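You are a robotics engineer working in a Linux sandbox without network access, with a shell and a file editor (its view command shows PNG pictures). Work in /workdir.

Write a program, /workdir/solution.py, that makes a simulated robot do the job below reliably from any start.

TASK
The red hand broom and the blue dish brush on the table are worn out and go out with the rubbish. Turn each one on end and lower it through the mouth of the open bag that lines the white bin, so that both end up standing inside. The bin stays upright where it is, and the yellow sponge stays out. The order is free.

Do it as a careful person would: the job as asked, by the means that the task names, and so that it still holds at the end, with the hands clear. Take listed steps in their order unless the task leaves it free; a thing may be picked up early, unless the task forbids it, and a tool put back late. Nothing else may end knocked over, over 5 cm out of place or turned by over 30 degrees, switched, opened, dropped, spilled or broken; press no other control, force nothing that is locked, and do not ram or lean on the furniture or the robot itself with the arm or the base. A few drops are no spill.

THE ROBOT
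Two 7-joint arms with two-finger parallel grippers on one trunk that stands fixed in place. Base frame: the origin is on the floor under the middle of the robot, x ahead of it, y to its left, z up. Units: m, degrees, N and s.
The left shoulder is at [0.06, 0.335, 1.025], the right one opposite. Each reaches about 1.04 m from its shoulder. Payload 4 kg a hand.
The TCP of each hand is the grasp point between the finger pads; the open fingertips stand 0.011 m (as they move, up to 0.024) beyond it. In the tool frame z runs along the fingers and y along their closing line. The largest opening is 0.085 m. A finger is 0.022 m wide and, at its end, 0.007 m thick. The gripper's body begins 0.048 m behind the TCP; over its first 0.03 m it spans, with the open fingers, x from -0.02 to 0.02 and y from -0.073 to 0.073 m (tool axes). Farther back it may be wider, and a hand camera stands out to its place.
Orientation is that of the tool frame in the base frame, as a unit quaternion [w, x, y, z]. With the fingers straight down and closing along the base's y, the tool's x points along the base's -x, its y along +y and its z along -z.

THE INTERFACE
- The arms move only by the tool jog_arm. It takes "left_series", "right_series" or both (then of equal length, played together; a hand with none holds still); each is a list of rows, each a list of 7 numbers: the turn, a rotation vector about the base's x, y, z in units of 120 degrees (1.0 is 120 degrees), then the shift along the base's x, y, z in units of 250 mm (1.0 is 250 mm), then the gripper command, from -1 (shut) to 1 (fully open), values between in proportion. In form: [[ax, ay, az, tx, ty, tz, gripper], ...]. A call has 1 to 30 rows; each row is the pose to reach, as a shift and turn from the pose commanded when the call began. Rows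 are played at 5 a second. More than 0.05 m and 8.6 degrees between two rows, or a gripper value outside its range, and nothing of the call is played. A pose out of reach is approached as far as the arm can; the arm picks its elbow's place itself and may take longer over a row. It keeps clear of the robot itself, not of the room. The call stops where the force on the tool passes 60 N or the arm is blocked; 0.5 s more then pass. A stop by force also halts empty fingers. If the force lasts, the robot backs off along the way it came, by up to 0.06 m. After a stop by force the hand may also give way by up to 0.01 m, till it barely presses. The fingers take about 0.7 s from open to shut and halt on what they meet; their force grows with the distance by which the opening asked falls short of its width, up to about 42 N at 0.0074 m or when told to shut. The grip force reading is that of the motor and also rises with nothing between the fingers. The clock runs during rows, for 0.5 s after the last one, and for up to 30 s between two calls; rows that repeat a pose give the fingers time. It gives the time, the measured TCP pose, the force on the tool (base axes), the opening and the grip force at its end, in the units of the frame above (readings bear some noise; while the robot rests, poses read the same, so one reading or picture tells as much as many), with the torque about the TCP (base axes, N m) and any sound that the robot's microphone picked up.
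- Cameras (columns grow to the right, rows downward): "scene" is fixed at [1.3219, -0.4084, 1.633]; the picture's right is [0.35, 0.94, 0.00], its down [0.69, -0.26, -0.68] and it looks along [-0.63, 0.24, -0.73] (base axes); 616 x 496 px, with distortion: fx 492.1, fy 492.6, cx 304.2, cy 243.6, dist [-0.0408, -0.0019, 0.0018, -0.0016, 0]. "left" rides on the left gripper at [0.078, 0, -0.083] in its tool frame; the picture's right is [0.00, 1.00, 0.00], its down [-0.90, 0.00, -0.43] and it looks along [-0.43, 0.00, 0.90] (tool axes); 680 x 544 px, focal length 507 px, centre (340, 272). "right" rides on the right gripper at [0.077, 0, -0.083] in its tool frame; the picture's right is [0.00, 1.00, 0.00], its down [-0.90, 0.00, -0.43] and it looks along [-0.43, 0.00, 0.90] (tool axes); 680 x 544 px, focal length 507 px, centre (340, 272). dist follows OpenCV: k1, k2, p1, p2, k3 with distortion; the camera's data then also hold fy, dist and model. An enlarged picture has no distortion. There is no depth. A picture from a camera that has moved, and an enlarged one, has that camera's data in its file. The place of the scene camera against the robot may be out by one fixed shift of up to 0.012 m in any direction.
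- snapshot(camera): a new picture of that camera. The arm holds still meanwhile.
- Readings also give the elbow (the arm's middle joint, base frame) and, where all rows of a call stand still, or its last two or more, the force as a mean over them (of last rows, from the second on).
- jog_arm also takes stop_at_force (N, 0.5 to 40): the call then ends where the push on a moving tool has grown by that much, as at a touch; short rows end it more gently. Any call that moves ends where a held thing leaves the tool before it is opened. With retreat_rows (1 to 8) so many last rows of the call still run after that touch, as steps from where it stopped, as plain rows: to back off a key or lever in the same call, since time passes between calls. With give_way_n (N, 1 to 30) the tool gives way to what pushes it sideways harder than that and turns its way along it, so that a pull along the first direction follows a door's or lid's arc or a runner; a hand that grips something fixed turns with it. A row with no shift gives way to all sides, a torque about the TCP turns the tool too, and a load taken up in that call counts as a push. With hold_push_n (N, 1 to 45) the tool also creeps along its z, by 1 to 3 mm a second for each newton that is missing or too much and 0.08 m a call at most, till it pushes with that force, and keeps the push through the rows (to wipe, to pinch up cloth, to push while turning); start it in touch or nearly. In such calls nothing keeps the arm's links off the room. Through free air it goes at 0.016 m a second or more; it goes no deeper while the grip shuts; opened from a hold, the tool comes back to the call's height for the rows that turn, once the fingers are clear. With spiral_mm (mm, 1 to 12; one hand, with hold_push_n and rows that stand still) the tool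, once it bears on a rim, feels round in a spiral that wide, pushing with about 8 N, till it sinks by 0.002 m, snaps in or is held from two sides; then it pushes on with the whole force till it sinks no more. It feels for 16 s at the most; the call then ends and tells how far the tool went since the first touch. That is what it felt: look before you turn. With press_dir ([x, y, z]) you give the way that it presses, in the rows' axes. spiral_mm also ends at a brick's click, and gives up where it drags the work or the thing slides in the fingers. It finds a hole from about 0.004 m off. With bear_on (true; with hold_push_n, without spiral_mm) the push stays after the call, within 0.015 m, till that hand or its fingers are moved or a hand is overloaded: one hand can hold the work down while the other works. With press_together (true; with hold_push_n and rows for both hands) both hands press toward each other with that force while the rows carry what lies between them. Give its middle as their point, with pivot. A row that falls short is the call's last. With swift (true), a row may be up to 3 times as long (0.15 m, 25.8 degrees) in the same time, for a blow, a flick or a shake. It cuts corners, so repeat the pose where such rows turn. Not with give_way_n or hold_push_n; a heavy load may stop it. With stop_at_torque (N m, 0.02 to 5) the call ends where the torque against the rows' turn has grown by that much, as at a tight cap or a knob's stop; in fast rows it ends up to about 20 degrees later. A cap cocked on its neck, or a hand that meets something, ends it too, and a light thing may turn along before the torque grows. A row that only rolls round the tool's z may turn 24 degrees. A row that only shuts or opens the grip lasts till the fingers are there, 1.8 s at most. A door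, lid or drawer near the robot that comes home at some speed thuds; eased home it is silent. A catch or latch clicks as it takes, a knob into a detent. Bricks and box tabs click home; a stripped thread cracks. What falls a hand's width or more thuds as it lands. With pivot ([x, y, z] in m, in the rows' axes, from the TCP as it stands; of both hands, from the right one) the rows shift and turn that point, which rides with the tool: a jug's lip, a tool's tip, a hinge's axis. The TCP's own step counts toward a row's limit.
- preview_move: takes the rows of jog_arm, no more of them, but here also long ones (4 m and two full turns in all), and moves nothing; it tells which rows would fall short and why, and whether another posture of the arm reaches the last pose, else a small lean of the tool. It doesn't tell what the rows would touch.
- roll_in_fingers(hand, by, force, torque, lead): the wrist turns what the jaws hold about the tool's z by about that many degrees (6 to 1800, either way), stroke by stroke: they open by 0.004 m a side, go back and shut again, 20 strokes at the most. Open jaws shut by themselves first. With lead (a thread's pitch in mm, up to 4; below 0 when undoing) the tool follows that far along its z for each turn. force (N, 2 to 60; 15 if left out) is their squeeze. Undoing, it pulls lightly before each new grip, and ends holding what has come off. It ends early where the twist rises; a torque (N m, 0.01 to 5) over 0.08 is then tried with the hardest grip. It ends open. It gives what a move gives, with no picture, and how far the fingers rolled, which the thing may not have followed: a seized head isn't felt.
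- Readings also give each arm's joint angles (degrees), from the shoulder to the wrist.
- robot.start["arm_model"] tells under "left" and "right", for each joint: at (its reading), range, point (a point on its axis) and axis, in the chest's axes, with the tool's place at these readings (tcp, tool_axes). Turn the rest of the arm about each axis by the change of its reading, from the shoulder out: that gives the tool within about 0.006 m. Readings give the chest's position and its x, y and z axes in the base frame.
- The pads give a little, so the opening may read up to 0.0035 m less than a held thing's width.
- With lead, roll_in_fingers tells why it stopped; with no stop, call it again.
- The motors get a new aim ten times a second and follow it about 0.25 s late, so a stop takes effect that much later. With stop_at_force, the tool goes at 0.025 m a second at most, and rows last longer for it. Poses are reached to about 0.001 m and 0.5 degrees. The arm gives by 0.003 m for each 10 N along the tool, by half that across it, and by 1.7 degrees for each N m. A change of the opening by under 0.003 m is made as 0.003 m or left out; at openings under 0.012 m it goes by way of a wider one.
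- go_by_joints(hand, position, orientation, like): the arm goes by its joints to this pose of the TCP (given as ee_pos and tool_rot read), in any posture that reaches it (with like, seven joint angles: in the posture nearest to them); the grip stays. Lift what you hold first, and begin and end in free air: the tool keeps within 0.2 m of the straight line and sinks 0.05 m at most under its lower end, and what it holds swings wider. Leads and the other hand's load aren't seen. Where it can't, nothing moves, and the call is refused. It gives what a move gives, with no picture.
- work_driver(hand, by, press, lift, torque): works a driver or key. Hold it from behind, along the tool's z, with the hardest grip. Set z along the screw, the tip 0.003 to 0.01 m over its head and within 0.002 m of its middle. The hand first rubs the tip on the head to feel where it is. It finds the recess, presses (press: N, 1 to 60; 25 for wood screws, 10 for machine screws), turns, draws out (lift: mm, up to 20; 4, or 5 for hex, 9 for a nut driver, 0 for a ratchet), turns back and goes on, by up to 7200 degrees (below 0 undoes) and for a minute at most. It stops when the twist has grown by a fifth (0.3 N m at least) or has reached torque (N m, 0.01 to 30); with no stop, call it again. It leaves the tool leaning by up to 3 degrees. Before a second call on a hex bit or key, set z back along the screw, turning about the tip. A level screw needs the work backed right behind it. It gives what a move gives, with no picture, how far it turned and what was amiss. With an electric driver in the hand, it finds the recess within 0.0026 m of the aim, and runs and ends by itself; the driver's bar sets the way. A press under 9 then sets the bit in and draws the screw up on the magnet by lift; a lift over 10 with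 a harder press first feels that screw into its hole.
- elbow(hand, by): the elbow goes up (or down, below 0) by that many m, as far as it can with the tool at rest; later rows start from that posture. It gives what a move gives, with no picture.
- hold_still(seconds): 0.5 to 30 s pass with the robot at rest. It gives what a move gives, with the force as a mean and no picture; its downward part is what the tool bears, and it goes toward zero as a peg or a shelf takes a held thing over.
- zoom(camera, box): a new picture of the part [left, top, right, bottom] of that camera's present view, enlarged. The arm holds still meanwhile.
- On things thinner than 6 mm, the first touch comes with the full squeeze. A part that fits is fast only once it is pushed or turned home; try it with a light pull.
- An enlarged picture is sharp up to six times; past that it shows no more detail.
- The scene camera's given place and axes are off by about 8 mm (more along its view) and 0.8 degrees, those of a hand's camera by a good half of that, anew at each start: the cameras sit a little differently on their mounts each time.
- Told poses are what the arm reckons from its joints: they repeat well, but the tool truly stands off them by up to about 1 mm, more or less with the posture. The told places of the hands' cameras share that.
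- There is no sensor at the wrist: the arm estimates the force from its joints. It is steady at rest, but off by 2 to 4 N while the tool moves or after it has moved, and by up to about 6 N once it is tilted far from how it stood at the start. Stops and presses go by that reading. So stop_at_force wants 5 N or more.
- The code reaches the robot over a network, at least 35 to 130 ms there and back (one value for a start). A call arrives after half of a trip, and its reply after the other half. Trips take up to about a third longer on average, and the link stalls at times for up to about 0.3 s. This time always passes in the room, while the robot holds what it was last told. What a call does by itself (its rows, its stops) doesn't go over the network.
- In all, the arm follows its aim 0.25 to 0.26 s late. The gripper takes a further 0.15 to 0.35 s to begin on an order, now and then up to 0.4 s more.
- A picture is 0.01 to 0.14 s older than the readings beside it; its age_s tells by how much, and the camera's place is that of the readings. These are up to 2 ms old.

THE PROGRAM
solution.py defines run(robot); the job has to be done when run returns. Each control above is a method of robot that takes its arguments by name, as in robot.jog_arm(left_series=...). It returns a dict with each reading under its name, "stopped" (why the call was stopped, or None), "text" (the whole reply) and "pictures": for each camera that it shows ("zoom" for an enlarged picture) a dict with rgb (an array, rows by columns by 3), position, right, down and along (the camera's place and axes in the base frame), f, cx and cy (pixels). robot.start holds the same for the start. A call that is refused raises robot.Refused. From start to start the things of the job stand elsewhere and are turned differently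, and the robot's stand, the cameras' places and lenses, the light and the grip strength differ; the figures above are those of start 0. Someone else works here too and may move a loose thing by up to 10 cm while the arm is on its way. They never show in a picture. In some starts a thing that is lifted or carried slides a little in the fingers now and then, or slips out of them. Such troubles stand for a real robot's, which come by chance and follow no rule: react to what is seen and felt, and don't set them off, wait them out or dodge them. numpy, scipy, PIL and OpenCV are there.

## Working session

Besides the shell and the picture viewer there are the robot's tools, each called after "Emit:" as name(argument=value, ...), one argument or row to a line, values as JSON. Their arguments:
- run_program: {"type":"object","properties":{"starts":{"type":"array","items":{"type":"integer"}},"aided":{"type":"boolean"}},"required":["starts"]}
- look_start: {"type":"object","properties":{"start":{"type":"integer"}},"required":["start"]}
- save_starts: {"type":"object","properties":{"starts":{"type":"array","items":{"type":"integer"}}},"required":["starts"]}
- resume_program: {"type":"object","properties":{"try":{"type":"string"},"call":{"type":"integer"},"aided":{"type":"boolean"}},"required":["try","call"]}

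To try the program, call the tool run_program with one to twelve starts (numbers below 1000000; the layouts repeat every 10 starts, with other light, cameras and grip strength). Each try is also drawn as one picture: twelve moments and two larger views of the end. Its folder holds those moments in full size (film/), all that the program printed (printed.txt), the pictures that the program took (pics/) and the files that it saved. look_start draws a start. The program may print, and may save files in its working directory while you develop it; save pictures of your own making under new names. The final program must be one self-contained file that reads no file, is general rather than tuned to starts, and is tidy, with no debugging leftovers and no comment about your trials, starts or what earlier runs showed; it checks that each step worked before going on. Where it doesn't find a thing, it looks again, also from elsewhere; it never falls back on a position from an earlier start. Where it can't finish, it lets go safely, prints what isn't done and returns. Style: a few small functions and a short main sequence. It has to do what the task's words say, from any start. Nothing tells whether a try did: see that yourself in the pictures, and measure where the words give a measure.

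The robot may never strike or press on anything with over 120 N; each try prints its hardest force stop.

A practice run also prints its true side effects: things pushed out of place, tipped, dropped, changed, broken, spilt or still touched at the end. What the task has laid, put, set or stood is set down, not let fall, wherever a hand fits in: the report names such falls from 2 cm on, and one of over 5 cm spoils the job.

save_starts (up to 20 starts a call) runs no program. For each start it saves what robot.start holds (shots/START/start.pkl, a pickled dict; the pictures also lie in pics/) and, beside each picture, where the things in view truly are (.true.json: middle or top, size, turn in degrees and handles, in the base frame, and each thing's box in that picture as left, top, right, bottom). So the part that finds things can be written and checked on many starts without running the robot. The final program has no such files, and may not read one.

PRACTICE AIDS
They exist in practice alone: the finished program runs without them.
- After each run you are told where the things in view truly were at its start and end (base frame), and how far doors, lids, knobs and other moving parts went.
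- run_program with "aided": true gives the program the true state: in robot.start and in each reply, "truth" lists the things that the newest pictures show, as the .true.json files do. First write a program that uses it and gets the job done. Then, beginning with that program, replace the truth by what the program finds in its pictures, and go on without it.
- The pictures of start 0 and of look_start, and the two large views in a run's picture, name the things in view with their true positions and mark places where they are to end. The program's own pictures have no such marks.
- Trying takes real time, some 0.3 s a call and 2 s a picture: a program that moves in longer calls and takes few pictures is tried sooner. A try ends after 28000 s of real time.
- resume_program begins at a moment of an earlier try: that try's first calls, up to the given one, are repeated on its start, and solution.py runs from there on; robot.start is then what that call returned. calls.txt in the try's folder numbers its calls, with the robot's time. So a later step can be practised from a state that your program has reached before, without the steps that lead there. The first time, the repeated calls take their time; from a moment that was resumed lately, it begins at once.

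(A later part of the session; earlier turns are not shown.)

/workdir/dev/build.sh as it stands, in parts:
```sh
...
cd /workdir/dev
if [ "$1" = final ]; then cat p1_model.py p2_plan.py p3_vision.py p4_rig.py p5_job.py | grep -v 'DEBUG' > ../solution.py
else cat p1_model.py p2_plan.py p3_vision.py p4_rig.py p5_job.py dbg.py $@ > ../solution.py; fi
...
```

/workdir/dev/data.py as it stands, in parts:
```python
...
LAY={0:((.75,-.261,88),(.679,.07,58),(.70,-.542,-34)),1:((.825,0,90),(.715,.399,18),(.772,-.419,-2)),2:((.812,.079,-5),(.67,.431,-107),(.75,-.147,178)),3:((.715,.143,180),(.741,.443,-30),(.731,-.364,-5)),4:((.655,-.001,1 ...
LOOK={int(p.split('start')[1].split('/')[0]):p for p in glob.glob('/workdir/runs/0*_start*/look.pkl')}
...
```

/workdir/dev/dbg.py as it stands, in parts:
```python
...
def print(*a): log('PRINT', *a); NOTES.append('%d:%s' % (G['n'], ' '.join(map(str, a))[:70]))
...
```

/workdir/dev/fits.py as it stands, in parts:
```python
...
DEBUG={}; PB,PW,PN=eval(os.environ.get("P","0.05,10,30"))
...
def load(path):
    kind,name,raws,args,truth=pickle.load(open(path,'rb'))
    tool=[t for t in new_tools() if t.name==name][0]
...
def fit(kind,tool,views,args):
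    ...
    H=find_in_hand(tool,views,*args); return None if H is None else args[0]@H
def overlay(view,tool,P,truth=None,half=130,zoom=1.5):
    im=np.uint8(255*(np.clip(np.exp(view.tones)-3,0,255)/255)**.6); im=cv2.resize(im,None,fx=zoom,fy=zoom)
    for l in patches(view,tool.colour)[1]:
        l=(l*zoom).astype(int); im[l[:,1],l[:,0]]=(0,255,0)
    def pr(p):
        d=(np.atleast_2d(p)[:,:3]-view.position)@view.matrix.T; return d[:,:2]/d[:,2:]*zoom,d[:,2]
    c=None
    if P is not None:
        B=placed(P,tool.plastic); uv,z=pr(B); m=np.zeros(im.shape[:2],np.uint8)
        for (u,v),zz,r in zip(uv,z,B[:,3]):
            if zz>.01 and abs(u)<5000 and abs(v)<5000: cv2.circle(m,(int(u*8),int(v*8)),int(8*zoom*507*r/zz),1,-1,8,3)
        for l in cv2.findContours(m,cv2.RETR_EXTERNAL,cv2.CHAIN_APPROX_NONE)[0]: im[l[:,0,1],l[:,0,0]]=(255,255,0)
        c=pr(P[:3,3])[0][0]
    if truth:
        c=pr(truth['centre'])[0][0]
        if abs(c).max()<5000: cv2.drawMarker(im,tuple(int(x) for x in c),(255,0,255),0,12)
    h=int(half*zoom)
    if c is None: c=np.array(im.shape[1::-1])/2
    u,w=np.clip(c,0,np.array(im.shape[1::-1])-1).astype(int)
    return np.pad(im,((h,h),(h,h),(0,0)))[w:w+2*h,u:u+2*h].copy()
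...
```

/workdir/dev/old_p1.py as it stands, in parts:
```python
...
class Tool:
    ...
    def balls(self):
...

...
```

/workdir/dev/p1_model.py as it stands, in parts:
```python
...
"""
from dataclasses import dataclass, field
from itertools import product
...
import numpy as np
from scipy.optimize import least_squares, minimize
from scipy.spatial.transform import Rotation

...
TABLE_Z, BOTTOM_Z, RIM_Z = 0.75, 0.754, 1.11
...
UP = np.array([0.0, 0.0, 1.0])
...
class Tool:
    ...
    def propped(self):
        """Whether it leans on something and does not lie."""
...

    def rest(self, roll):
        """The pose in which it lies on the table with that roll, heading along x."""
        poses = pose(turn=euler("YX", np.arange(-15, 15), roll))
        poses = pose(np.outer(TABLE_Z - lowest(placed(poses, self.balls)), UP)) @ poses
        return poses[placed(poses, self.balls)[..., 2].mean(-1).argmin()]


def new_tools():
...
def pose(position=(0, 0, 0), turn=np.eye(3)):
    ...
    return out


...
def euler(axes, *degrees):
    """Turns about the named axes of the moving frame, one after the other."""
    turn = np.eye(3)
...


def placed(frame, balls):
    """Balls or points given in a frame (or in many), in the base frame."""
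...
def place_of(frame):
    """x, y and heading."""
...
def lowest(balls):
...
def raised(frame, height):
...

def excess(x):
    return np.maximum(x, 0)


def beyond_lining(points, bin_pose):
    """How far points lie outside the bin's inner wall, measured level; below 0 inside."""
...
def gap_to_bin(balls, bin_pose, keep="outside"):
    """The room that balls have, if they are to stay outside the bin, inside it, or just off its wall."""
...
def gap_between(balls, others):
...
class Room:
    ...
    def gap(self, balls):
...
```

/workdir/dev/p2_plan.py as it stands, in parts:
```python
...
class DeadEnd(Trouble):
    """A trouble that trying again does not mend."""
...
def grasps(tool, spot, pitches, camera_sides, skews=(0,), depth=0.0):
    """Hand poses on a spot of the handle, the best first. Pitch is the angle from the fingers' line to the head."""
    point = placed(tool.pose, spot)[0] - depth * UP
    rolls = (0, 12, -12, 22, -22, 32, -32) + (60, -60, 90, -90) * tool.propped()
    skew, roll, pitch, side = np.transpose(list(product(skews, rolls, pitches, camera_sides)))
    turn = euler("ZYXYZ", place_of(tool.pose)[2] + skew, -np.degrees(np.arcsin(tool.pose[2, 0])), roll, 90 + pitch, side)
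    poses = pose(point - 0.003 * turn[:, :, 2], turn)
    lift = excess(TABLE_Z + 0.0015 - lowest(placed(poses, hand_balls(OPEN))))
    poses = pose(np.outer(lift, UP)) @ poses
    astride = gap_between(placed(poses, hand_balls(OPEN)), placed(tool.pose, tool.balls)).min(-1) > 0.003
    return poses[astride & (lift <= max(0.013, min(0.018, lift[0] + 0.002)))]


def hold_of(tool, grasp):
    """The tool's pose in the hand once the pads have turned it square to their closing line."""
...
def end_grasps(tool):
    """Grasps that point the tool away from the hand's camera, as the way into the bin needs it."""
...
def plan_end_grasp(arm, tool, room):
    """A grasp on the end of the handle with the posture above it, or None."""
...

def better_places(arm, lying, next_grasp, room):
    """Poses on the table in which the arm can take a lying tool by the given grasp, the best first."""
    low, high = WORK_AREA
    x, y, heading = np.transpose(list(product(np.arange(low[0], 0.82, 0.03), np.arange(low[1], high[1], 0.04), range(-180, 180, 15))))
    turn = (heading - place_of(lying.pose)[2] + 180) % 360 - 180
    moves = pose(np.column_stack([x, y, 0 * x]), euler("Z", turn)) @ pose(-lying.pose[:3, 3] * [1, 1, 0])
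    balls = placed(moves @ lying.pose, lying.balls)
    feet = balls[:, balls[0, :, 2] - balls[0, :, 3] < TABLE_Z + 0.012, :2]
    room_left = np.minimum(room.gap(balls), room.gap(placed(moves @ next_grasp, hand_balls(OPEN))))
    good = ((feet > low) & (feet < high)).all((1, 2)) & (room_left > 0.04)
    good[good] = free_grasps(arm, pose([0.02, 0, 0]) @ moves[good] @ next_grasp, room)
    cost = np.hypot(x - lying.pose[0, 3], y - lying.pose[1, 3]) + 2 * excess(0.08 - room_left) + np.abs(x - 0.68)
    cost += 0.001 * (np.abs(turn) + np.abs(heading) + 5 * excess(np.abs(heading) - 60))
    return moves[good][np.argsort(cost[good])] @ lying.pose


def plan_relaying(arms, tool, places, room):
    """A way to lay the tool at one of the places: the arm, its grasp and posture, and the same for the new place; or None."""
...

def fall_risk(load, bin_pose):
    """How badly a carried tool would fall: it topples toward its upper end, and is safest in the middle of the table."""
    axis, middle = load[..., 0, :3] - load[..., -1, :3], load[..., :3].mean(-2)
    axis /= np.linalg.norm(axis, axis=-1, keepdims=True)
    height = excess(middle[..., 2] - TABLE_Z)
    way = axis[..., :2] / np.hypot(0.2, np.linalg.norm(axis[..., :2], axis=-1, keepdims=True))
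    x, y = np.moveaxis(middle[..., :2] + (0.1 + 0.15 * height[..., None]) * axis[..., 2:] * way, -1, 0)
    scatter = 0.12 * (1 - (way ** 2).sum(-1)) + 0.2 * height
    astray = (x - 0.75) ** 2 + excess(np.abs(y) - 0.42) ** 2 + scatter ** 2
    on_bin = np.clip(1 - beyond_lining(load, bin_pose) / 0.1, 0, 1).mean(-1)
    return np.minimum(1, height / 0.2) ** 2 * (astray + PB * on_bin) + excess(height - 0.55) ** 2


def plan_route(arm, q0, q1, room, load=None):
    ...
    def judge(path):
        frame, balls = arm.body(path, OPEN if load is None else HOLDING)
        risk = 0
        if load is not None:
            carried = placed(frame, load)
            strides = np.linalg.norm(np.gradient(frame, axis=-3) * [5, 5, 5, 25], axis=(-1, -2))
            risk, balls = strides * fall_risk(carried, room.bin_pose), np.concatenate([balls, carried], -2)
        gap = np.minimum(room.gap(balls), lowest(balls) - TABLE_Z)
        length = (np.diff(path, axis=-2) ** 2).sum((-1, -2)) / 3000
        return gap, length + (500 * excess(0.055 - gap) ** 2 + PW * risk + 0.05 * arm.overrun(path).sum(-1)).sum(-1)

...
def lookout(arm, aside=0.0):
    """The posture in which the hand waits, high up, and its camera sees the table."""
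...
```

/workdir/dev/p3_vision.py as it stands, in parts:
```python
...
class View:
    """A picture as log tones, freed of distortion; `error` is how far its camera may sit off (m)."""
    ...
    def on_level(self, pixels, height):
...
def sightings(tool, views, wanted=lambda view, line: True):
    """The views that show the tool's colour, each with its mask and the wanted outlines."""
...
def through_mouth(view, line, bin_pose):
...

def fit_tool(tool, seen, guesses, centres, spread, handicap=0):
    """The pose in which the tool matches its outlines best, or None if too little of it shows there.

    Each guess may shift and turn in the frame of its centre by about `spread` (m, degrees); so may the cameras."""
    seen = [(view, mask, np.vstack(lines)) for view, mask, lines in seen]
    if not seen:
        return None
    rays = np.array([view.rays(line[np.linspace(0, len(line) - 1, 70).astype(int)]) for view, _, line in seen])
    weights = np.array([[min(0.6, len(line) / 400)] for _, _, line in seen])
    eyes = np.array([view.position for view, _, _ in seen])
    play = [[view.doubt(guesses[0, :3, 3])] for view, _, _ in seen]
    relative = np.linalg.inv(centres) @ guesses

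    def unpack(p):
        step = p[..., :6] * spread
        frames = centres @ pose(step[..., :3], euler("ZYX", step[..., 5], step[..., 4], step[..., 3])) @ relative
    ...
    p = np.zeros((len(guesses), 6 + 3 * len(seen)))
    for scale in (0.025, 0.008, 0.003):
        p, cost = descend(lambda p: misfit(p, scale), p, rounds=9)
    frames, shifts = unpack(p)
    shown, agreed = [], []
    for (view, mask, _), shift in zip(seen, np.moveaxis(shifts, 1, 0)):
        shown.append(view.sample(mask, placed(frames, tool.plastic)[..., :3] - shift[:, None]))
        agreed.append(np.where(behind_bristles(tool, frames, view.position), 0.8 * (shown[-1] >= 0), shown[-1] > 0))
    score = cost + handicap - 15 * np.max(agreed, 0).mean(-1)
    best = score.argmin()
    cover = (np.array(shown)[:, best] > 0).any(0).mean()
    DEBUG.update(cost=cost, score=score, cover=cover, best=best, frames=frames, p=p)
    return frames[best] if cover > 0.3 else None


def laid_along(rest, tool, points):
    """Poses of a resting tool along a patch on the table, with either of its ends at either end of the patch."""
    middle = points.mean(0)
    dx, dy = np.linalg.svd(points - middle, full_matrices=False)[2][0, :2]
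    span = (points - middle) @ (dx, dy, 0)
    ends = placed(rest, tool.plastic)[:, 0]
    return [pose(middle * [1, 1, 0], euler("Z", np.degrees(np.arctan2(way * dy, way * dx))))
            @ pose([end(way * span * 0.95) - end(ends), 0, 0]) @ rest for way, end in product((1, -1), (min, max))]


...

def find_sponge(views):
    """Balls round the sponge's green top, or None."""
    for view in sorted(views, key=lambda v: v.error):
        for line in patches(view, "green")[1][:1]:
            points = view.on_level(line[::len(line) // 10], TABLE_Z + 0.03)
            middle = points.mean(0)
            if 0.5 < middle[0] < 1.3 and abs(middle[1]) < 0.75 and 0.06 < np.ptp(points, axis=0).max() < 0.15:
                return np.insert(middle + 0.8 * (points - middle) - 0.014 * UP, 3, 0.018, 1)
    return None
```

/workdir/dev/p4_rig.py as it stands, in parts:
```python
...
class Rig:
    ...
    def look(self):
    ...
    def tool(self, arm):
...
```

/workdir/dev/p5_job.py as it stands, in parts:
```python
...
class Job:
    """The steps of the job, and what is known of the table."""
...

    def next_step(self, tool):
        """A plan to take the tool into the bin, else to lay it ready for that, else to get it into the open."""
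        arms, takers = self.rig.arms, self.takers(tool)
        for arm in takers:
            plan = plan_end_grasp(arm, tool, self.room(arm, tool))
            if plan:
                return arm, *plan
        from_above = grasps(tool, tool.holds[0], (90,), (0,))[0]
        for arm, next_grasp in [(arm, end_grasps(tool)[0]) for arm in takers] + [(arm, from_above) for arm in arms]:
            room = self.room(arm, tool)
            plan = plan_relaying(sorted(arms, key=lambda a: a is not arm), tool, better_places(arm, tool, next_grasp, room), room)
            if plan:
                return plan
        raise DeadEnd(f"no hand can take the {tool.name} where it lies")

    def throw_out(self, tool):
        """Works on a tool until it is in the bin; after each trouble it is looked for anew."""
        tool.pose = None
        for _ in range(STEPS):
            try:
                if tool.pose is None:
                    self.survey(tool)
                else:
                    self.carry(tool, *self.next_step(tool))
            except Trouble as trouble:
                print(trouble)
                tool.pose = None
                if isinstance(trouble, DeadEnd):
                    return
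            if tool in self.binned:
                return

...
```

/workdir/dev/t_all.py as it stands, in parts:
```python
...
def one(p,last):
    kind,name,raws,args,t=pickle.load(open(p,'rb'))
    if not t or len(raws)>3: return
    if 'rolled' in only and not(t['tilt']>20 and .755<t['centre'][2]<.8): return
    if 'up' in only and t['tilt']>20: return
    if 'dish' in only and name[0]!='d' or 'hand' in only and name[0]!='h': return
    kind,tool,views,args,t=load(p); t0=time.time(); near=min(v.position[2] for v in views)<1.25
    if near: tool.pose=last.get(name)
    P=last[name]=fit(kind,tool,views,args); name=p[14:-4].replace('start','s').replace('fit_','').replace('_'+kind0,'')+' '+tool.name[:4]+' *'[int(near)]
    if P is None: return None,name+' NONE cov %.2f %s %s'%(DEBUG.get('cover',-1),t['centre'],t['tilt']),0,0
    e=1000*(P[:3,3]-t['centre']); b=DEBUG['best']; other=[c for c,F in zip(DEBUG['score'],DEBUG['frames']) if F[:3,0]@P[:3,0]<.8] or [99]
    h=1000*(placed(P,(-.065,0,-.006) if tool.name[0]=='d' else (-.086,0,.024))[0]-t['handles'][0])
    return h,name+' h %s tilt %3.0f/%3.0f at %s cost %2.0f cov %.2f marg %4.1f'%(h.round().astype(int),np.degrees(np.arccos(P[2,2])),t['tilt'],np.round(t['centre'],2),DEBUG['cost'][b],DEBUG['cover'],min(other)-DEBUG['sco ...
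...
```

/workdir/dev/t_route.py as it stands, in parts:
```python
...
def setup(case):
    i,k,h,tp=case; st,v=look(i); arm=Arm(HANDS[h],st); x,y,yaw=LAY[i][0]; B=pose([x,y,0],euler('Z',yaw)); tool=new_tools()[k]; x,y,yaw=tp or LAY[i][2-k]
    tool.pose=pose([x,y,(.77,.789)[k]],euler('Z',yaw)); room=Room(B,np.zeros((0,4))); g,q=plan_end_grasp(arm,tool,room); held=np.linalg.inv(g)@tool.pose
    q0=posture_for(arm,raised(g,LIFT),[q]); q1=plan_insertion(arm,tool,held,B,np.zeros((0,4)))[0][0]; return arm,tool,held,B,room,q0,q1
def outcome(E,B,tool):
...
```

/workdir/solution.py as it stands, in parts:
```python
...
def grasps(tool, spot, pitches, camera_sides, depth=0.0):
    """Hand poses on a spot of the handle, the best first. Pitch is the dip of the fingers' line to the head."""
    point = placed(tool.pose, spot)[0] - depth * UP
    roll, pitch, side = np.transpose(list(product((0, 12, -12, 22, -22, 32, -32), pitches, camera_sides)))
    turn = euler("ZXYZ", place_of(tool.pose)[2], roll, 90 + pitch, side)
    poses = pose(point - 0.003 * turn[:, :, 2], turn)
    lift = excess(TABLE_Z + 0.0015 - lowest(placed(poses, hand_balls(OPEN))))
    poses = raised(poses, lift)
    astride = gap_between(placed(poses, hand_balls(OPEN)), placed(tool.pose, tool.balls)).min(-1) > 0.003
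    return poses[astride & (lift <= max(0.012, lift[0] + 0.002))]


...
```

View /tmp/m.png

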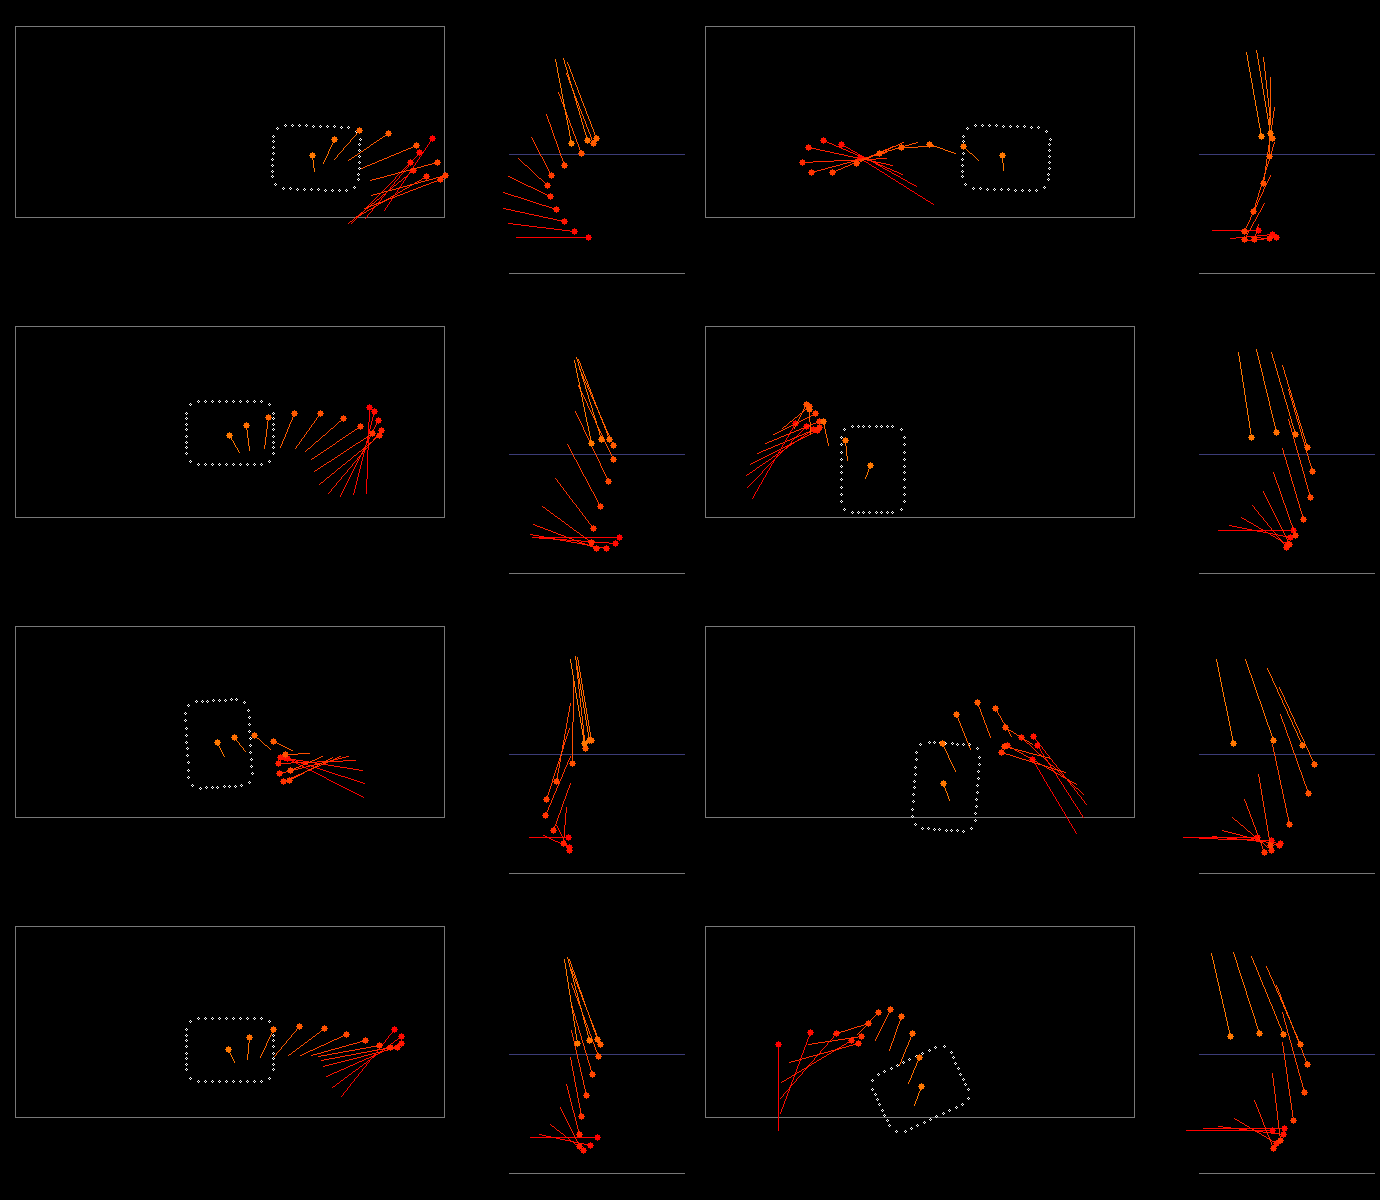

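```bash
cd /workdir/dev; python3 - <<'E'
s=open('p2_plan.py').read()
s=s.replace("def fall_risk(load, bin_pose):","def fall_risk(load, room):").replace("fall_risk(carried, room.bin_pose)","fall_risk(carried, room)")
s=s.replace('''    on_bin = np.clip(1 - beyond_lining(load, bin_pose) / 0.1, 0, 1).mean(-1)
    return np.minimum(1, height / 0.2) ** 2 * (astray + PB * on_bin)''','''    aside = np.minimum(beyond_lining(load, room.bin_pose), gap_between(load * [1, 1, 0, 1], room.things * [1, 1, 0, 1]))
    return np.minimum(1, height / 0.2) ** 2 * (astray + 0.1 * np.clip(1 - aside / 0.1, 0, 1).mean(-1))''').replace("PW * risk","10 * risk").replace("else PN","else 30")
open('p2_plan.py','w').write(s)
s=open('p5_job.py').read()
s=s.replace('''        from_above = grasps(tool, tool.holds[0], (90,), (0,))[0]
        for arm, next_grasp in [(arm, end_grasps(tool)[0]) for arm in takers] + [(arm, from_above) for arm in arms]:
            room = self.room(arm, tool)
            plan = plan_relaying(sorted(arms, key=lambda a: a is not arm), tool, better_places(arm, tool, next_grasp, room), room)
            if plan:
                return plan
''','''        for ready, lying, arm in product((True, False), ways_to_lie(tool), arms):
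            if arm in takers or not ready:
                room = self.room(arm, tool)
                next_grasp = end_grasps(lying)[0] if ready else grasps(lying, tool.holds[0], (90,), (0,))[0]
                plan = plan_relaying(sorted(arms, key=lambda a: a is not arm), tool, better_places(arm, lying, next_grasp, room), room)
                if plan:
                    return plan
''')
open('p5_job.py','w').write(s)
E
python3 - <<'E'
from fits import *
for i in range(10):
    if i in LOOK:
        st,v=look(i); b=find_sponge([View(p,e) for p,e in zip(v,(.002,.002,.013))]); print(i,None if b is None else b[:,:2].mean(0),end='; ')
E
cat t_mc.py | head -30
```

```text
0 [ 0.937 -0.35 ]; 1 [ 0.983 -0.295]; 2 [ 0.968 -0.252]; 3 [ 0.98  -0.338]; 4 [ 0.875 -0.247]; 5 [ 0.914 -0.293]; 6 [ 0.923 -0.302]; 7 [ 0.986 -0.289]; 8 [ 0.978 -0.24 ]; 9 [ 0.883 -0.351]; from fits import *
def random_case(rng,k):
    i=rng.integers(10); x,y,yaw=LAY[i][0]; B=pose([x,y,0],euler('Z',yaw)); tool=new_tools()[k]
    while True:
        pitch,roll=tool.rests[rng.integers(4)]; rest=pose(turn=euler("YX",-pitch,roll)); rest=raised(rest,TABLE_Z-lowest(placed(rest,tool.balls)))
        tool.pose=pose([rng.uniform(.57,1.0),rng.uniform(-.55,.55),0],euler('Z',rng.uniform(0,360)))@rest
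        b=placed(tool.pose,tool.balls)
        if (beyond_lining(b,B)-b[:,3]).min()>.006: return i,B,tool
if __name__=='__main__':
    st,v=look(3); arms=[Arm(h,st) for h in HANDS]
    for k in (0,1):
        rng=np.random.default_rng(1); R=[]
        for n in range(500):
            i,B,tool=random_case(rng,k); room=Room(B,np.zeros((0,4))); r=[tool.pose[0,3],tool.pose[1,3],(beyond_lining(placed(tool.pose,tool.balls),B)).min(),len(end_grasps(tool))]
            G1=grasps(tool,tool.holds[0],(90,75,105,60,120),(0,180))
            G2=np.concatenate([grasps(tool,h,(90,75,105,60,120,45,135),(0,180)) for h in tool.holds])
            for G_,MARGIN in ((G1,.02),(G2,.02),(G2,.006)): r.append(any(free_grasps(a,G_,room).any() for a in arms))
            R.append(r)
        R=np.array(R); print('tool',k,'min end grasps',R[:,3].min())
        for lo,hi in ((.57,.7),(.7,.8),(.8,.85),(.85,.9),(.9,.95),(.95,1)):
            for nm,m2 in (('near',R[:,2]<.06),('far',R[:,2]>=.06)):
                m=(R[:,0]>lo)&(R[:,0]<=hi)&m2; print(lo,hi,nm,m.sum(),R[m,4:].mean(0))
```

```bash
cd /workdir/dev; python3 - <<'E'
s=open('p5_job.py').read()
a=s.index('    def next_step('); b=s.index('    def throw_out(')
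s=s[:a]+'''    def next_step(self, tool):
        """A plan to take the tool into the bin, else to lay it ready for that, else to get it into the open."""
        arms, ways = self.rig.arms, ways_to_lie(tool)
        takers = self.takers(ways[0])
        for arm in takers:
            plan = plan_end_grasp(arm, tool, self.room(arm, tool))
            if plan:
                return arm, *plan
        ready = [(arm, lying, end_grasps(lying)[0]) for arm, lying in product(takers, ways)]
        in_the_open = [(arm, lying, grasps(lying, tool.holds[0], (90,), (0,))[0]) for arm, lying in product(arms, ways)]
        for arm, lying, next_grasp in ready + in_the_open:
            room = self.room(arm, tool)
            plan = plan_relaying(sorted(arms, key=lambda a: a is not arm), tool, better_places(arm, lying, next_grasp, room), room)
            if plan:
                return plan
        raise DeadEnd(f"no hand can take the {tool.name} where it lies")

'''+s[b:]
open('p5_job.py','w').write(s)
s=open('p2_plan.py').read()
s=s.replace('def better_places(','''def ways_to_lie(tool):
    """The tool as it lies or, if it leans on something, as it could be laid down."""
    x, y, heading = place_of(tool.pose)
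    spot = pose([x, y, 0], euler("Z", heading))
    return [replace(tool, pose=spot @ tool.rest(roll)) for roll in tool.rolls] if tool.propped() else [tool]


def better_places(''')
open('p2_plan.py','w').write(s)
s=open('p1_model.py').read()
s=s.replace("import dataclass, field","import dataclass, replace").replace("from scipy.optimize import least_squares, minimize\n","")
open('p1_model.py','w').write(s)
E
cat >> data.py <<'E'
SPONGE={0:(.937,-.35),1:(.983,-.295),2:(.968,-.252),3:(.98,-.338),4:(.875,-.247),5:(.914,-.293),6:(.923,-.302),7:(.986,-.289),8:(.978,-.24),9:(.883,-.351)}
def sponge(i): return np.array([(SPONGE[i][0]+.035*np.cos(a),SPONGE[i][1]+.035*np.sin(a),.766,.018) for a in np.linspace(0,6.28,10)])
E
sed -i 's/room=Room(B,np.zeros((0,4))); g,q/room=Room(B,sponge(i)); g,q/' t_route.py
cat > t_rec.py <<'E'
from t_route import *
import types
exec(open('p4_rig.py').read()); exec(open('p5_job.py').read())
st=look(3)[0]; job=Job(types.SimpleNamespace(start=st))
for a in job.rig.arms: job.rig.state[a.hand+'_joint angles']=lookout(a)
job.takers=lambda tool:[a for a in sorted(job.rig.arms,key=lambda a:a.side*(job.bin_pose[1,3]-tool.pose[1,3])) if not(job.i==0 and a.side>0)]
def solve(c):
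    i,k,P=c; x,y,yaw=LAY[i][0]; job.i=i; job.bin_pose=B=pose([x,y,0],euler('Z',yaw)); job.sponge=sponge(i); job.tools=new_tools(); tool=job.tools[k]; o=outcome(P,B,tool)
    if o not in('ok','lean','far'): return
    tool.pose=P; t=time.time(); near=(beyond_lining(placed(P,tool.balls),B)).min()
    for n in range(4):
        try: plan=job.next_step(tool)
        except DeadEnd: n=-1-n; break
        if len(plan)==3: break
        tool.pose=plan[3]@hold_of(tool,plan[1])
    return o,n,time.time()-t,'L%d %s %s %s yaw %.0f tilt %.0f slope %.0f near %.3f'%(i,tool.name[:4],o,P[:3,3],place_of(P)[2],np.degrees(np.arccos(P[2,2])),np.degrees(np.arcsin(P[2,0])),near)
if __name__=='__main__':
    L=pickle.load(open('/tmp/landings.pkl','rb')); L=[c for j,c in enumerate(L) if j%int(sys.argv[1])==0]
    R=[r for r in Pool(2).map(solve,L,4) if r]
    for o in('ok','lean','far'): print(o,dict(zip(*map(list,np.unique([r[1] for r in R if r[0]==o],return_counts=True)))),'t max %.0f'%max([r[2] for r in R if r[0]==o]+[0]))
    print('\n'.join([r[3]+' %d t%.0f'%r[1:3] for r in R if r[1]<0 or r[1]>2][:25]))
E
export OMP_NUM_THREADS=1 OPENBLAS_NUM_THREADS=1; python3 t_route.py; time python3 t_rec.py 5 | sed 's/np.int64//g'
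```

```text
t 1.6 dur 5.3 {'far': 1.1, 'flat': 4.2, 'floor': 2.1, 'in': 4.9, 'lean': 2.8, 'ok': 84.9} [23, 8, 6, 6, 6, 14, 11, 8]
ok {(-1): (3), (0): (149), (1): (104), (2): (10)} t max 2
lean {(-1): (2), (0): (3), (1): (1), (2): (1)} t max 26
far {(-1): (3), (0): (1), (1): (1), (2): (1)} t max 1
L0 dish lean [ 0.681 -0.489  0.819] yaw -89 tilt 153 slope -25 near 0.021 -1 t15
L0 hand lean [ 0.801 -0.102  0.893] yaw -98 tilt 86 slope -86 near 0.018 -1 t6
L0 hand far [ 0.947 -0.056  0.768] yaw -166 tilt 90 slope 0 near 0.063 -1 t1
L0 hand ok [ 0.869 -0.078  0.768] yaw 140 tilt 90 slope 0 near 0.085 -1 t1
L0 hand ok [ 0.899 -0.039  0.768] yaw 151 tilt 90 slope 0 near 0.135 -1 t1
L3 hand ok [0.728 0.266 0.777] yaw 10 tilt 127 slope -0 near 0.036 -1 t1
L4 hand far [0.983 0.075 0.768] yaw -175 tilt 90 slope 0 near 0.136 -1 t1
L4 hand far [0.987 0.262 0.768] yaw -159 tilt 90 slope 0 near 0.210 -1 t1
real	0m59.348s
user	1m48.265s
sys	0m7.647s
```

```bash
cd /workdir/dev; python3 - <<'E'
s=open('p1_model.py').read()
s=s.replace("poses = pose(np.outer(TABLE_Z - lowest(placed(poses, self.balls)), UP)) @ poses","poses = raised(poses, TABLE_Z - lowest(placed(poses, self.balls)))")
open('p1_model.py','w').write(s)
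s=open('p2_plan.py').read()
s=s.replace("poses = pose(np.outer(lift, UP)) @ poses","poses = raised(poses, lift)")
open('p2_plan.py','w').write(s)
s=open('p3_vision.py').read()
a=s.index('def fit_tool'); b=s.index('    rays = np.array([view.rays')
s=s[:a]+'''def fit_tool(tool, seen, guesses):
    """The pose in which the tool matches its outlines best, or None if too little of it shows there.

    A guess is a pose, a frame in which it may shift and turn, by about how much (m, degrees), and a handicap."""
    if not seen or not guesses:
        return None
    seen = [(view, mask, np.vstack(lines)) for view, mask, lines in seen]
    guesses, centres, spread, handicap = map(np.array, zip(*guesses))
'''+s[b:]
a=s.index('def laid_along'); b=s.index('def find_sponge')
s=s[:a]+'''def lying_guess(frame, handicap):
    return frame, pose(frame[:3, 3], euler("Z", place_of(frame)[2])), (0.03, 0.1, 0.001, 5, 0.5, 40), handicap


def lying_guesses(tool, view, line):
    """The tool along a patch on the table, in each way it can lie, with either of its ends at either end of the patch."""
    for roll in tool.rolls:
        rest = tool.rest(roll)
        x, _, z, _ = placed(rest, tool.plastic).T
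        points = view.on_level(line, z.mean())[:, :2]
        middle = points.mean(0)
        direction = np.linalg.svd(points - middle, full_matrices=False)[2][0]
        for (dx, dy), end in product((direction, -direction), (min, max)):
            spot = pose([*middle, 0], euler("Z", np.degrees(np.arctan2(dy, dx))))
            yield lying_guess(spot @ pose([0.95 * end((points - middle) @ (dx, dy)) - end(x), 0, 0]) @ rest, roll != 0)


def standing_guesses(tool, spot, headings, leans, handicap=0):
    """The tool on end at a spot, where it may swing about its foot."""
    for angles in product(headings, leans, (0, 120, 240)):
        frame = spot @ pose(turn=euler("ZYX", *angles))
        frame = raised(frame, BOTTOM_Z - lowest(placed(frame, tool.balls)))
        foot = min(placed(frame, tool.balls), key=lambda ball: ball[2])
        yield frame, pose(foot[:3]), (0.07, 0.07, 0.004, 25, 25, 90), handicap


def find_on_table(tool, views, bin_pose):
    """Where the tool lies on the table or leans on the bin, or None; where it was last seen is the likeliest place."""
    seen = sightings(tool, views, lambda view, line: not through_mouth(view, line, bin_pose))
    guesses = [] if tool.pose is None else [lying_guess(tool.pose, 4 * tool.propped() - 3)]
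    for view, line in [(view, line) for view, _, lines in seen for line in lines[:2]]:
        low, high = (view.on_level(line, TABLE_Z + height).mean(0) for height in (0.02, 0.12))
        if on_table(low):
            guesses += lying_guesses(tool, view, line)
        if beyond_lining(high, bin_pose) < 0.15:
            dx, dy, _ = bin_pose[:3, 3] - high
            guesses += standing_guesses(tool, pose(high), [np.degrees(np.arctan2(dy, dx))], (110, -70), HP)
    found = fit_tool(tool, seen, guesses)
    return found if found is not None and on_table(found[:3, 3]) else None


def find_in_hand(tool, views, hand, held):
    """The tool's pose in the frame of the hand, where it may have slid or swung between the pads, or None."""
    guesses = [(hand @ pose(turn=euler("Y", swing)) @ held, hand, (0.015, 0.001, 0.015, 4, 20, 4), abs(swing) / 27)
               for swing in (0, -25, 25, -55, 55)]
    found = fit_tool(tool, sightings(tool, views), guesses)
    return None if found is None else np.linalg.inv(hand) @ found


def find_in_bin(tool, views, bin_pose):
    """Where the tool stands or lies in the bin, or None."""
    seen = sightings(tool, views, lambda view, line: through_mouth(view, line, bin_pose))
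    found = fit_tool(tool, seen, list(standing_guesses(tool, bin_pose, range(0, 360, 90), (105, 150, -75))))
    return found if found is not None and beyond_lining(placed(found, tool.balls), bin_pose).max() < 0.025 else None


'''+s[b:]
s=s.replace("if 0.5 < middle[0] < 1.3 and abs(middle[1]) < 0.75 and","if on_table(middle) and")
open('p3_vision.py','w').write(s)
s=open('p1_model.py').read()
s=s.replace('''def excess(x):''','''def on_table(point):
    return 0.48 < point[0] < 1.25 and abs(point[1]) < 0.78


def excess(x):''')
open('p1_model.py','w').write(s)
E
sed -i 's/^DEBUG={};.*/DEBUG={}; HP=eval(os.environ.get("P","4"))/' fits.py
sed -i "s/    if 'up' in only and/    if 'prop' in only and not(t['centre'][2]>.8 and beyond_lining(np.array(t['centre']),args[0])>0): return\n    if 'up' in only and/" t_all.py
export OMP_NUM_THREADS=1 OPENBLAS_NUM_THREADS=1;  python3 t_all.py '02[38]_*' table rolled; python3 t_all.py '02[38]_*' table up; python3 t_all.py '0[12]*' table prop v
```

```text
028_s4/26 hand  h [-6  3 45] tilt   0/ 90 at [0.73 0.36 0.77] cost 15 cov 0.53 marg  0.6
028_s6/30 hand* h [  3 -69  -7] tilt 177/ 90 at [0.66 0.35 0.77] cost  7 cov 0.47 marg  0.6
028_s6/31 hand* h [  0 -69  -7] tilt 177/ 90 at [0.66 0.35 0.77] cost  6 cov 0.55 marg  4.7
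3 of 86 rms [ 4.106 11.357  5.406] median 4.8 cover pct [0.455 0.534 0.636] t 0.5

0 of 170 rms [4.054 3.538 0.63 ] median 4.8 cover pct [0.534 1.    1.   ] t 0.5
023_s13/08 dish  h [ 194   46 -540] tilt   0/ 95 at [ 0.49 -0.36  1.24] cost 35 cov 0.65 marg  1.8
023_s6/08 dish  h [  60  -21 -551] tilt   0/ 92 at [ 0.49 -0.36  1.25] cost 41 cov 0.95 marg  1.9
023_s8/20 dish  h [ 244   17 -544] tilt 150/ 93 at [ 0.51 -0.35  1.24] cost 34 cov 0.67 marg  0.2
023_s9/21 dish  h [ 200    7 -533] tilt   0/ 94 at [ 0.5  -0.36  1.23] cost 31 cov 0.83 marg  0.6
028_s6/45 hand  h [  -1   68 -149] tilt   0/ 90 at [0.7  0.2  0.88] cost  7 cov 1.00 marg  1.1
028_s6/46 hand* h [ -12   83 -149] tilt   0/ 90 at [0.7  0.2  0.88] cost 15 cov 1.00 marg  3.8
028_s6/47 hand  h [  -3   68 -149] tilt   0/ 90 at [0.7  0.2  0.88] cost  7 cov 1.00 marg  0.7
028_s6/48 hand* h [ -14   88 -149] tilt   1/ 90 at [0.7  0.2  0.88] cost 14 cov 1.00 marg  4.4
8 of 8 rms [132.877  57.861 397.466] median 364.2 cover pct [0.648 0.656 0.734] t 0.2
```

```bash
cd /workdir/dev; python3 fits.py 028_start6/fit_45 028_start6/fit_46 >/dev/null; python3 - <<'E'
from fits import *
for f in ('45','46'):
    kind,tool,views,args,t=load(glob.glob('/workdir/runs/028_start6/fit_%s*'%f)[0]); fit(kind,tool,views,args); F=DEBUG['frames']; o=np.argsort(DEBUG['score']); print(t)
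    for j in [o[0]]+[j for j in o if abs(F[j,2,0])>.35][:3]: print(F[j,:3,3],F[j,:3,0],'%.1f %.1f'%(DEBUG['score'][j],DEBUG['cost'][j]))
E
```

```text
{'name': 'hand brush', 'centre': [0.698, 0.196, 0.885], 'size': [0.284, 0.036, 0.078], 'yaw': 91.0, 'tilt': 90, 'foot_top_z': [0.75, 1.021], 'handles': [[0.723, 0.159, 0.962]], 'at': 273}
[0.767 0.154 0.789] [ 0.529 -0.849  0.   ] -7.9 7.1
[0.701 0.191 0.885] [ 0.025  0.452 -0.892] -6.3 4.1
[0.736 0.198 0.885] [-0.126  0.438 -0.89 ] -2.0 5.3
[0.74  0.203 0.885] [ 0.065 -0.544  0.837] -1.9 8.0
{'name': 'hand brush', 'centre': [0.698, 0.196, 0.885], 'size': [0.284, 0.036, 0.078], 'yaw': 91.0, 'tilt': 90, 'foot_top_z': [0.75, 1.021], 'handles': [[0.723, 0.159, 0.962]], 'at': 280}
[0.748 0.164 0.789] [ 0.426 -0.905  0.001] 0.1 14.9
[0.759 0.133 0.894] [-0.17  -0.185  0.968] 7.2 13.5
[0.763 0.127 0.895] [ 0.121  0.123 -0.985] 10.0 15.0
[0.758 0.093 0.887] [-0.044 -0.196  0.98 ] 10.1 16.3
```

View /tmp/m.png

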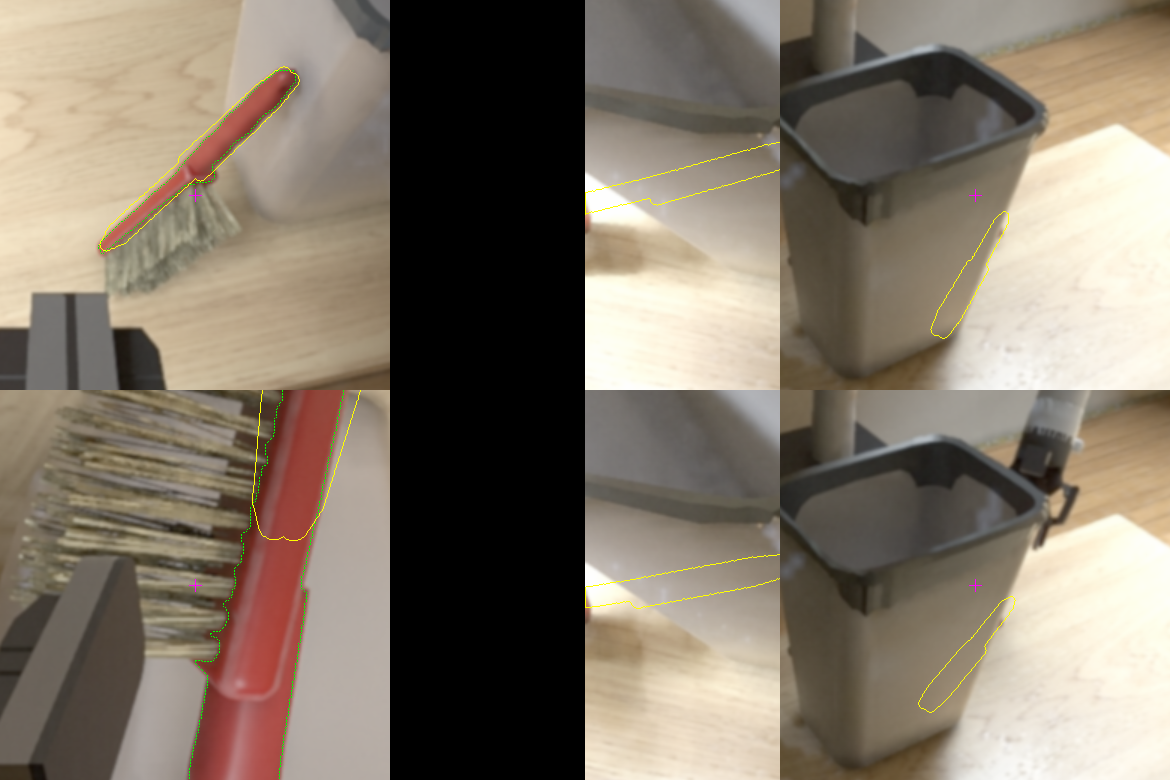

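```bash
cd /workdir/dev; python3 - <<'E'
s=open('p3_vision.py').read()
s=s.replace("def fit_tool(tool, seen, guesses):","def fit_tool(tool, seen, guesses, gap=lambda balls: 0 * balls[..., 0]):")
s=s.replace('''by about how much (m, degrees), and a handicap."""''','''by about how much (m, degrees), and a handicap.
    `gap` tells the room that balls have, which rules out poses that go through a wall."""''')
s=s.replace('''    score = cost + handicap - 15 * np.max(agreed, 0).mean(-1)
''','''    score = cost + handicap - 15 * np.max(agreed, 0).mean(-1) + 200 * excess(-0.025 - gap(placed(frames, tool.balls)).min(-1))
''')
s=s.replace("(110, -70), HP)\n    found = fit_tool(tool, seen, guesses)","(110, -70), 4)\n    found = fit_tool(tool, seen, guesses, lambda balls: gap_to_bin(balls, bin_pose))")
s=s.replace("found = fit_tool(tool, seen, list(standing_guesses(tool, bin_pose, range(0, 360, 90), (105, 150, -75))))","guesses = list(standing_guesses(tool, bin_pose, range(0, 360, 90), (105, 150, -75)))\n    found = fit_tool(tool, seen, guesses, lambda balls: gap_to_bin(balls, bin_pose, \"inside\"))")
open('p3_vision.py','w').write(s)
E
export OMP_NUM_THREADS=1 OPENBLAS_NUM_THREADS=1;  python3 t_all.py '02[38]_*' table rolled; python3 t_all.py '02[38]_*' table up; python3 t_all.py '028*' table prop v;  python3 t_all.py '02[38]*' hand | cut -c1-110;  python3 t_all.py '028*' bin | cut -c1-110
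```

```text
028_s4/26 hand  h [-6  3 45] tilt   0/ 90 at [0.73 0.36 0.77] cost 15 cov 0.53 marg  0.6
028_s6/30 hand* h [  3 -69  -7] tilt 177/ 90 at [0.66 0.35 0.77] cost  7 cov 0.47 marg  0.6
028_s6/31 hand* h [  0 -69  -7] tilt 177/ 90 at [0.66 0.35 0.77] cost  6 cov 0.55 marg  4.7
3 of 86 rms [ 4.106 11.357  5.406] median 4.8 cover pct [0.455 0.534 0.636] t 0.6

0 of 170 rms [4.054 3.538 0.63 ] median 4.8 cover pct [0.534 1.    1.   ] t 0.5
028_s6/45 hand  h [-4  3  6] tilt  76/ 90 at [0.7  0.2  0.88] cost  4 cov 1.00 marg  4.2
028_s6/46 hand* h [-6  8  5] tilt  76/ 90 at [0.7  0.2  0.88] cost  4 cov 0.68 marg 12.1
028_s6/47 hand  h [-3  3  6] tilt  76/ 90 at [0.7  0.2  0.88] cost  4 cov 1.00 marg  4.0
028_s6/48 hand* h [-4  6  6] tilt  76/ 90 at [0.7  0.2  0.88] cost  4 cov 0.68 marg 12.3
4 of 4 rms [4.037 5.465 5.59 ] median 8.2 cover pct [0.682 0.682 0.682] t 0.1
023_s1/04 dish* h [-16   0   8] tilt   2/  0 at [ 0.77 -0.42  0.77] cost 13 cov 1.00 marg  2.3
023_s1/05 dish* h [-28   0  -6] tilt  30/  0 at [ 0.75 -0.42  0.88] cost  9 cov 1.00 marg 11.3
023_s1/06 dish  h [-4  0 18] tilt  86/ 86 at [ 0.71 -0.06  1.23] cost 10 cov 0.90 marg 25.2
023_s5/08 dish* h [ 25  25 -13] tilt   3/  0 at [ 0.67 -0.4   0.77] cost 26 cov 0.81 marg 12.2
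023_s6/04 dish* h [-17  12   5] tilt   2/  0 at [ 0.74 -0.42  0.77] cost 17 cov 1.00 marg 25.9
023_s6/05 dish* h [-21  16   5] tilt   3/  0 at [ 0.72 -0.4   0.88] cost 16 cov 1.00 marg 25.8
023_s6/06 dish  NONE cov 0.30 [0.757, -0.007, 1.245] 97
023_s6/07 dish* h [ 9 11 30] tilt 103/ 77 at [0.79 0.05 0.88] cost  8 cov 0.86 marg 10.9
023_s8/17 dish* h [-20  -2   6] tilt 174/165 at [ 0.62 -0.14  0.87] cost 26 cov 1.00 marg  8.6
023_s8/18 dish  h [-9 -5 18] tilt  79/ 82 at [0.78 0.03 1.25] cost 22 cov 0.45 marg 84.0
023_s8/19 dish* h [ 6  8 25] tilt  81/104 at [0.86 0.06 0.87] cost 18 cov 0.73 marg  9.6
023_s9/08 dish* h [-14 -11   5] tilt   2/  4 at [ 0.62 -0.4   0.77] cost 23 cov 1.00 marg 11.0
023_s9/13 dish* h [-18 -13   6] tilt   6/  4 at [ 0.6  -0.42  0.87] cost 10 cov 1.00 marg 33.0
023_s9/18 dish* h [-16 -13   6] tilt   3/  4 at [ 0.67 -0.41  0.88] cost 14 cov 1.00 marg 99.6
34 of 192 rms [ 8.246 11.817  7.696] median 7.1 cover pct [0.341 0.537 0.75 ] t 0.1
028_s1/40 dish  h [ -1 -12  52] tilt 145/162 at [0.82 0.   0.8 ] cost  5 cov 0.83 marg  3.3
028_s1/46 dish  h [ -9   3 113] tilt 103/162 at [0.82 0.   0.8 ] cost  6 cov 1.00 marg  1.1
028_s1/47 hand  h [-6 -1 21] tilt  68/ 71 at [0.86 0.   0.85] cost  9 cov 1.00 marg  1.7
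028_s2/22 dish  h [-16   4  39] tilt  52/ 97 at [0.82 0.09 0.8 ] cost 10 cov 0.76 marg  0.2
028_s2/33 dish  h [-29  19  96] tilt  62/ 97 at [0.82 0.09 0.8 ] cost 11 cov 0.92 marg  1.9
028_s2/36 dish  h [-30  17  98] tilt  62/ 97 at [0.82 0.09 0.8 ] cost 12 cov 0.94 marg  0.1
028_s2/39 dish  h [-17  10  46] tilt  47/ 97 at [0.82 0.09 0.8 ] cost 10 cov 0.83 marg  1.0
028_s2/42 dish  h [-16  10  45] tilt  60/ 97 at [0.82 0.09 0.8 ] cost  8 cov 0.88 marg  3.3
028_s2/45 dish  h [-29  17  97] tilt  61/ 97 at [0.82 0.09 0.8 ] cost 12 cov 0.92 marg  0.5
028_s2/48 dish  h [-28  16  98] tilt  61/ 97 at [0.82 0.09 0.8 ] cost 12 cov 0.95 marg  0.8
028_s6/14 dish  h [ 3 16 50] tilt  95/104 at [ 0.73 -0.    0.82] cost  9 cov 0.91 marg  2.0
11 of 15 rms [17.077 11.31  64.245] median 49.9 cover pct [0.557 0.565 0.725] t 0.4
```

```bash
cd /workdir/dev; sed -i 's/half=130,zoom=1.5/half=272,zoom=.75/' fits.py; python3 fits.py 023_start1/fit_05 023_start6/fit_05 023_start9/fit_18 >/dev/null; grep -E "\] (5) hand" ../runs/023_start[16]/log.txt | cut -c30-250
```

```text
31  48.1] 5 hand alpha -52 tcp [-97.   0.   1.] -> alpha -19 tcp [-87.   0.   2.] w [(0.0245, 26.7)] [ 0.715 -0.419  0.841] yaw   -3 tilt  30 lean 60 cost 9 cov 1.00 marg 1.0 | err [-34  -2 -39] true yaw -2 tilt 0 !!ERR
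31  48.3] 5 hand alpha -46 tcp [-90.   0.   1.] -> alpha -46 tcp [-84.   0.   1.] w [(0.0246, 26.6)] [ 0.695 -0.389  0.881] yaw  -38 tilt   3 lean 87 cost 16 cov 1.00 marg 25.6 | err [-22  14   1] true yaw -38 tilt 0 !!ER
```

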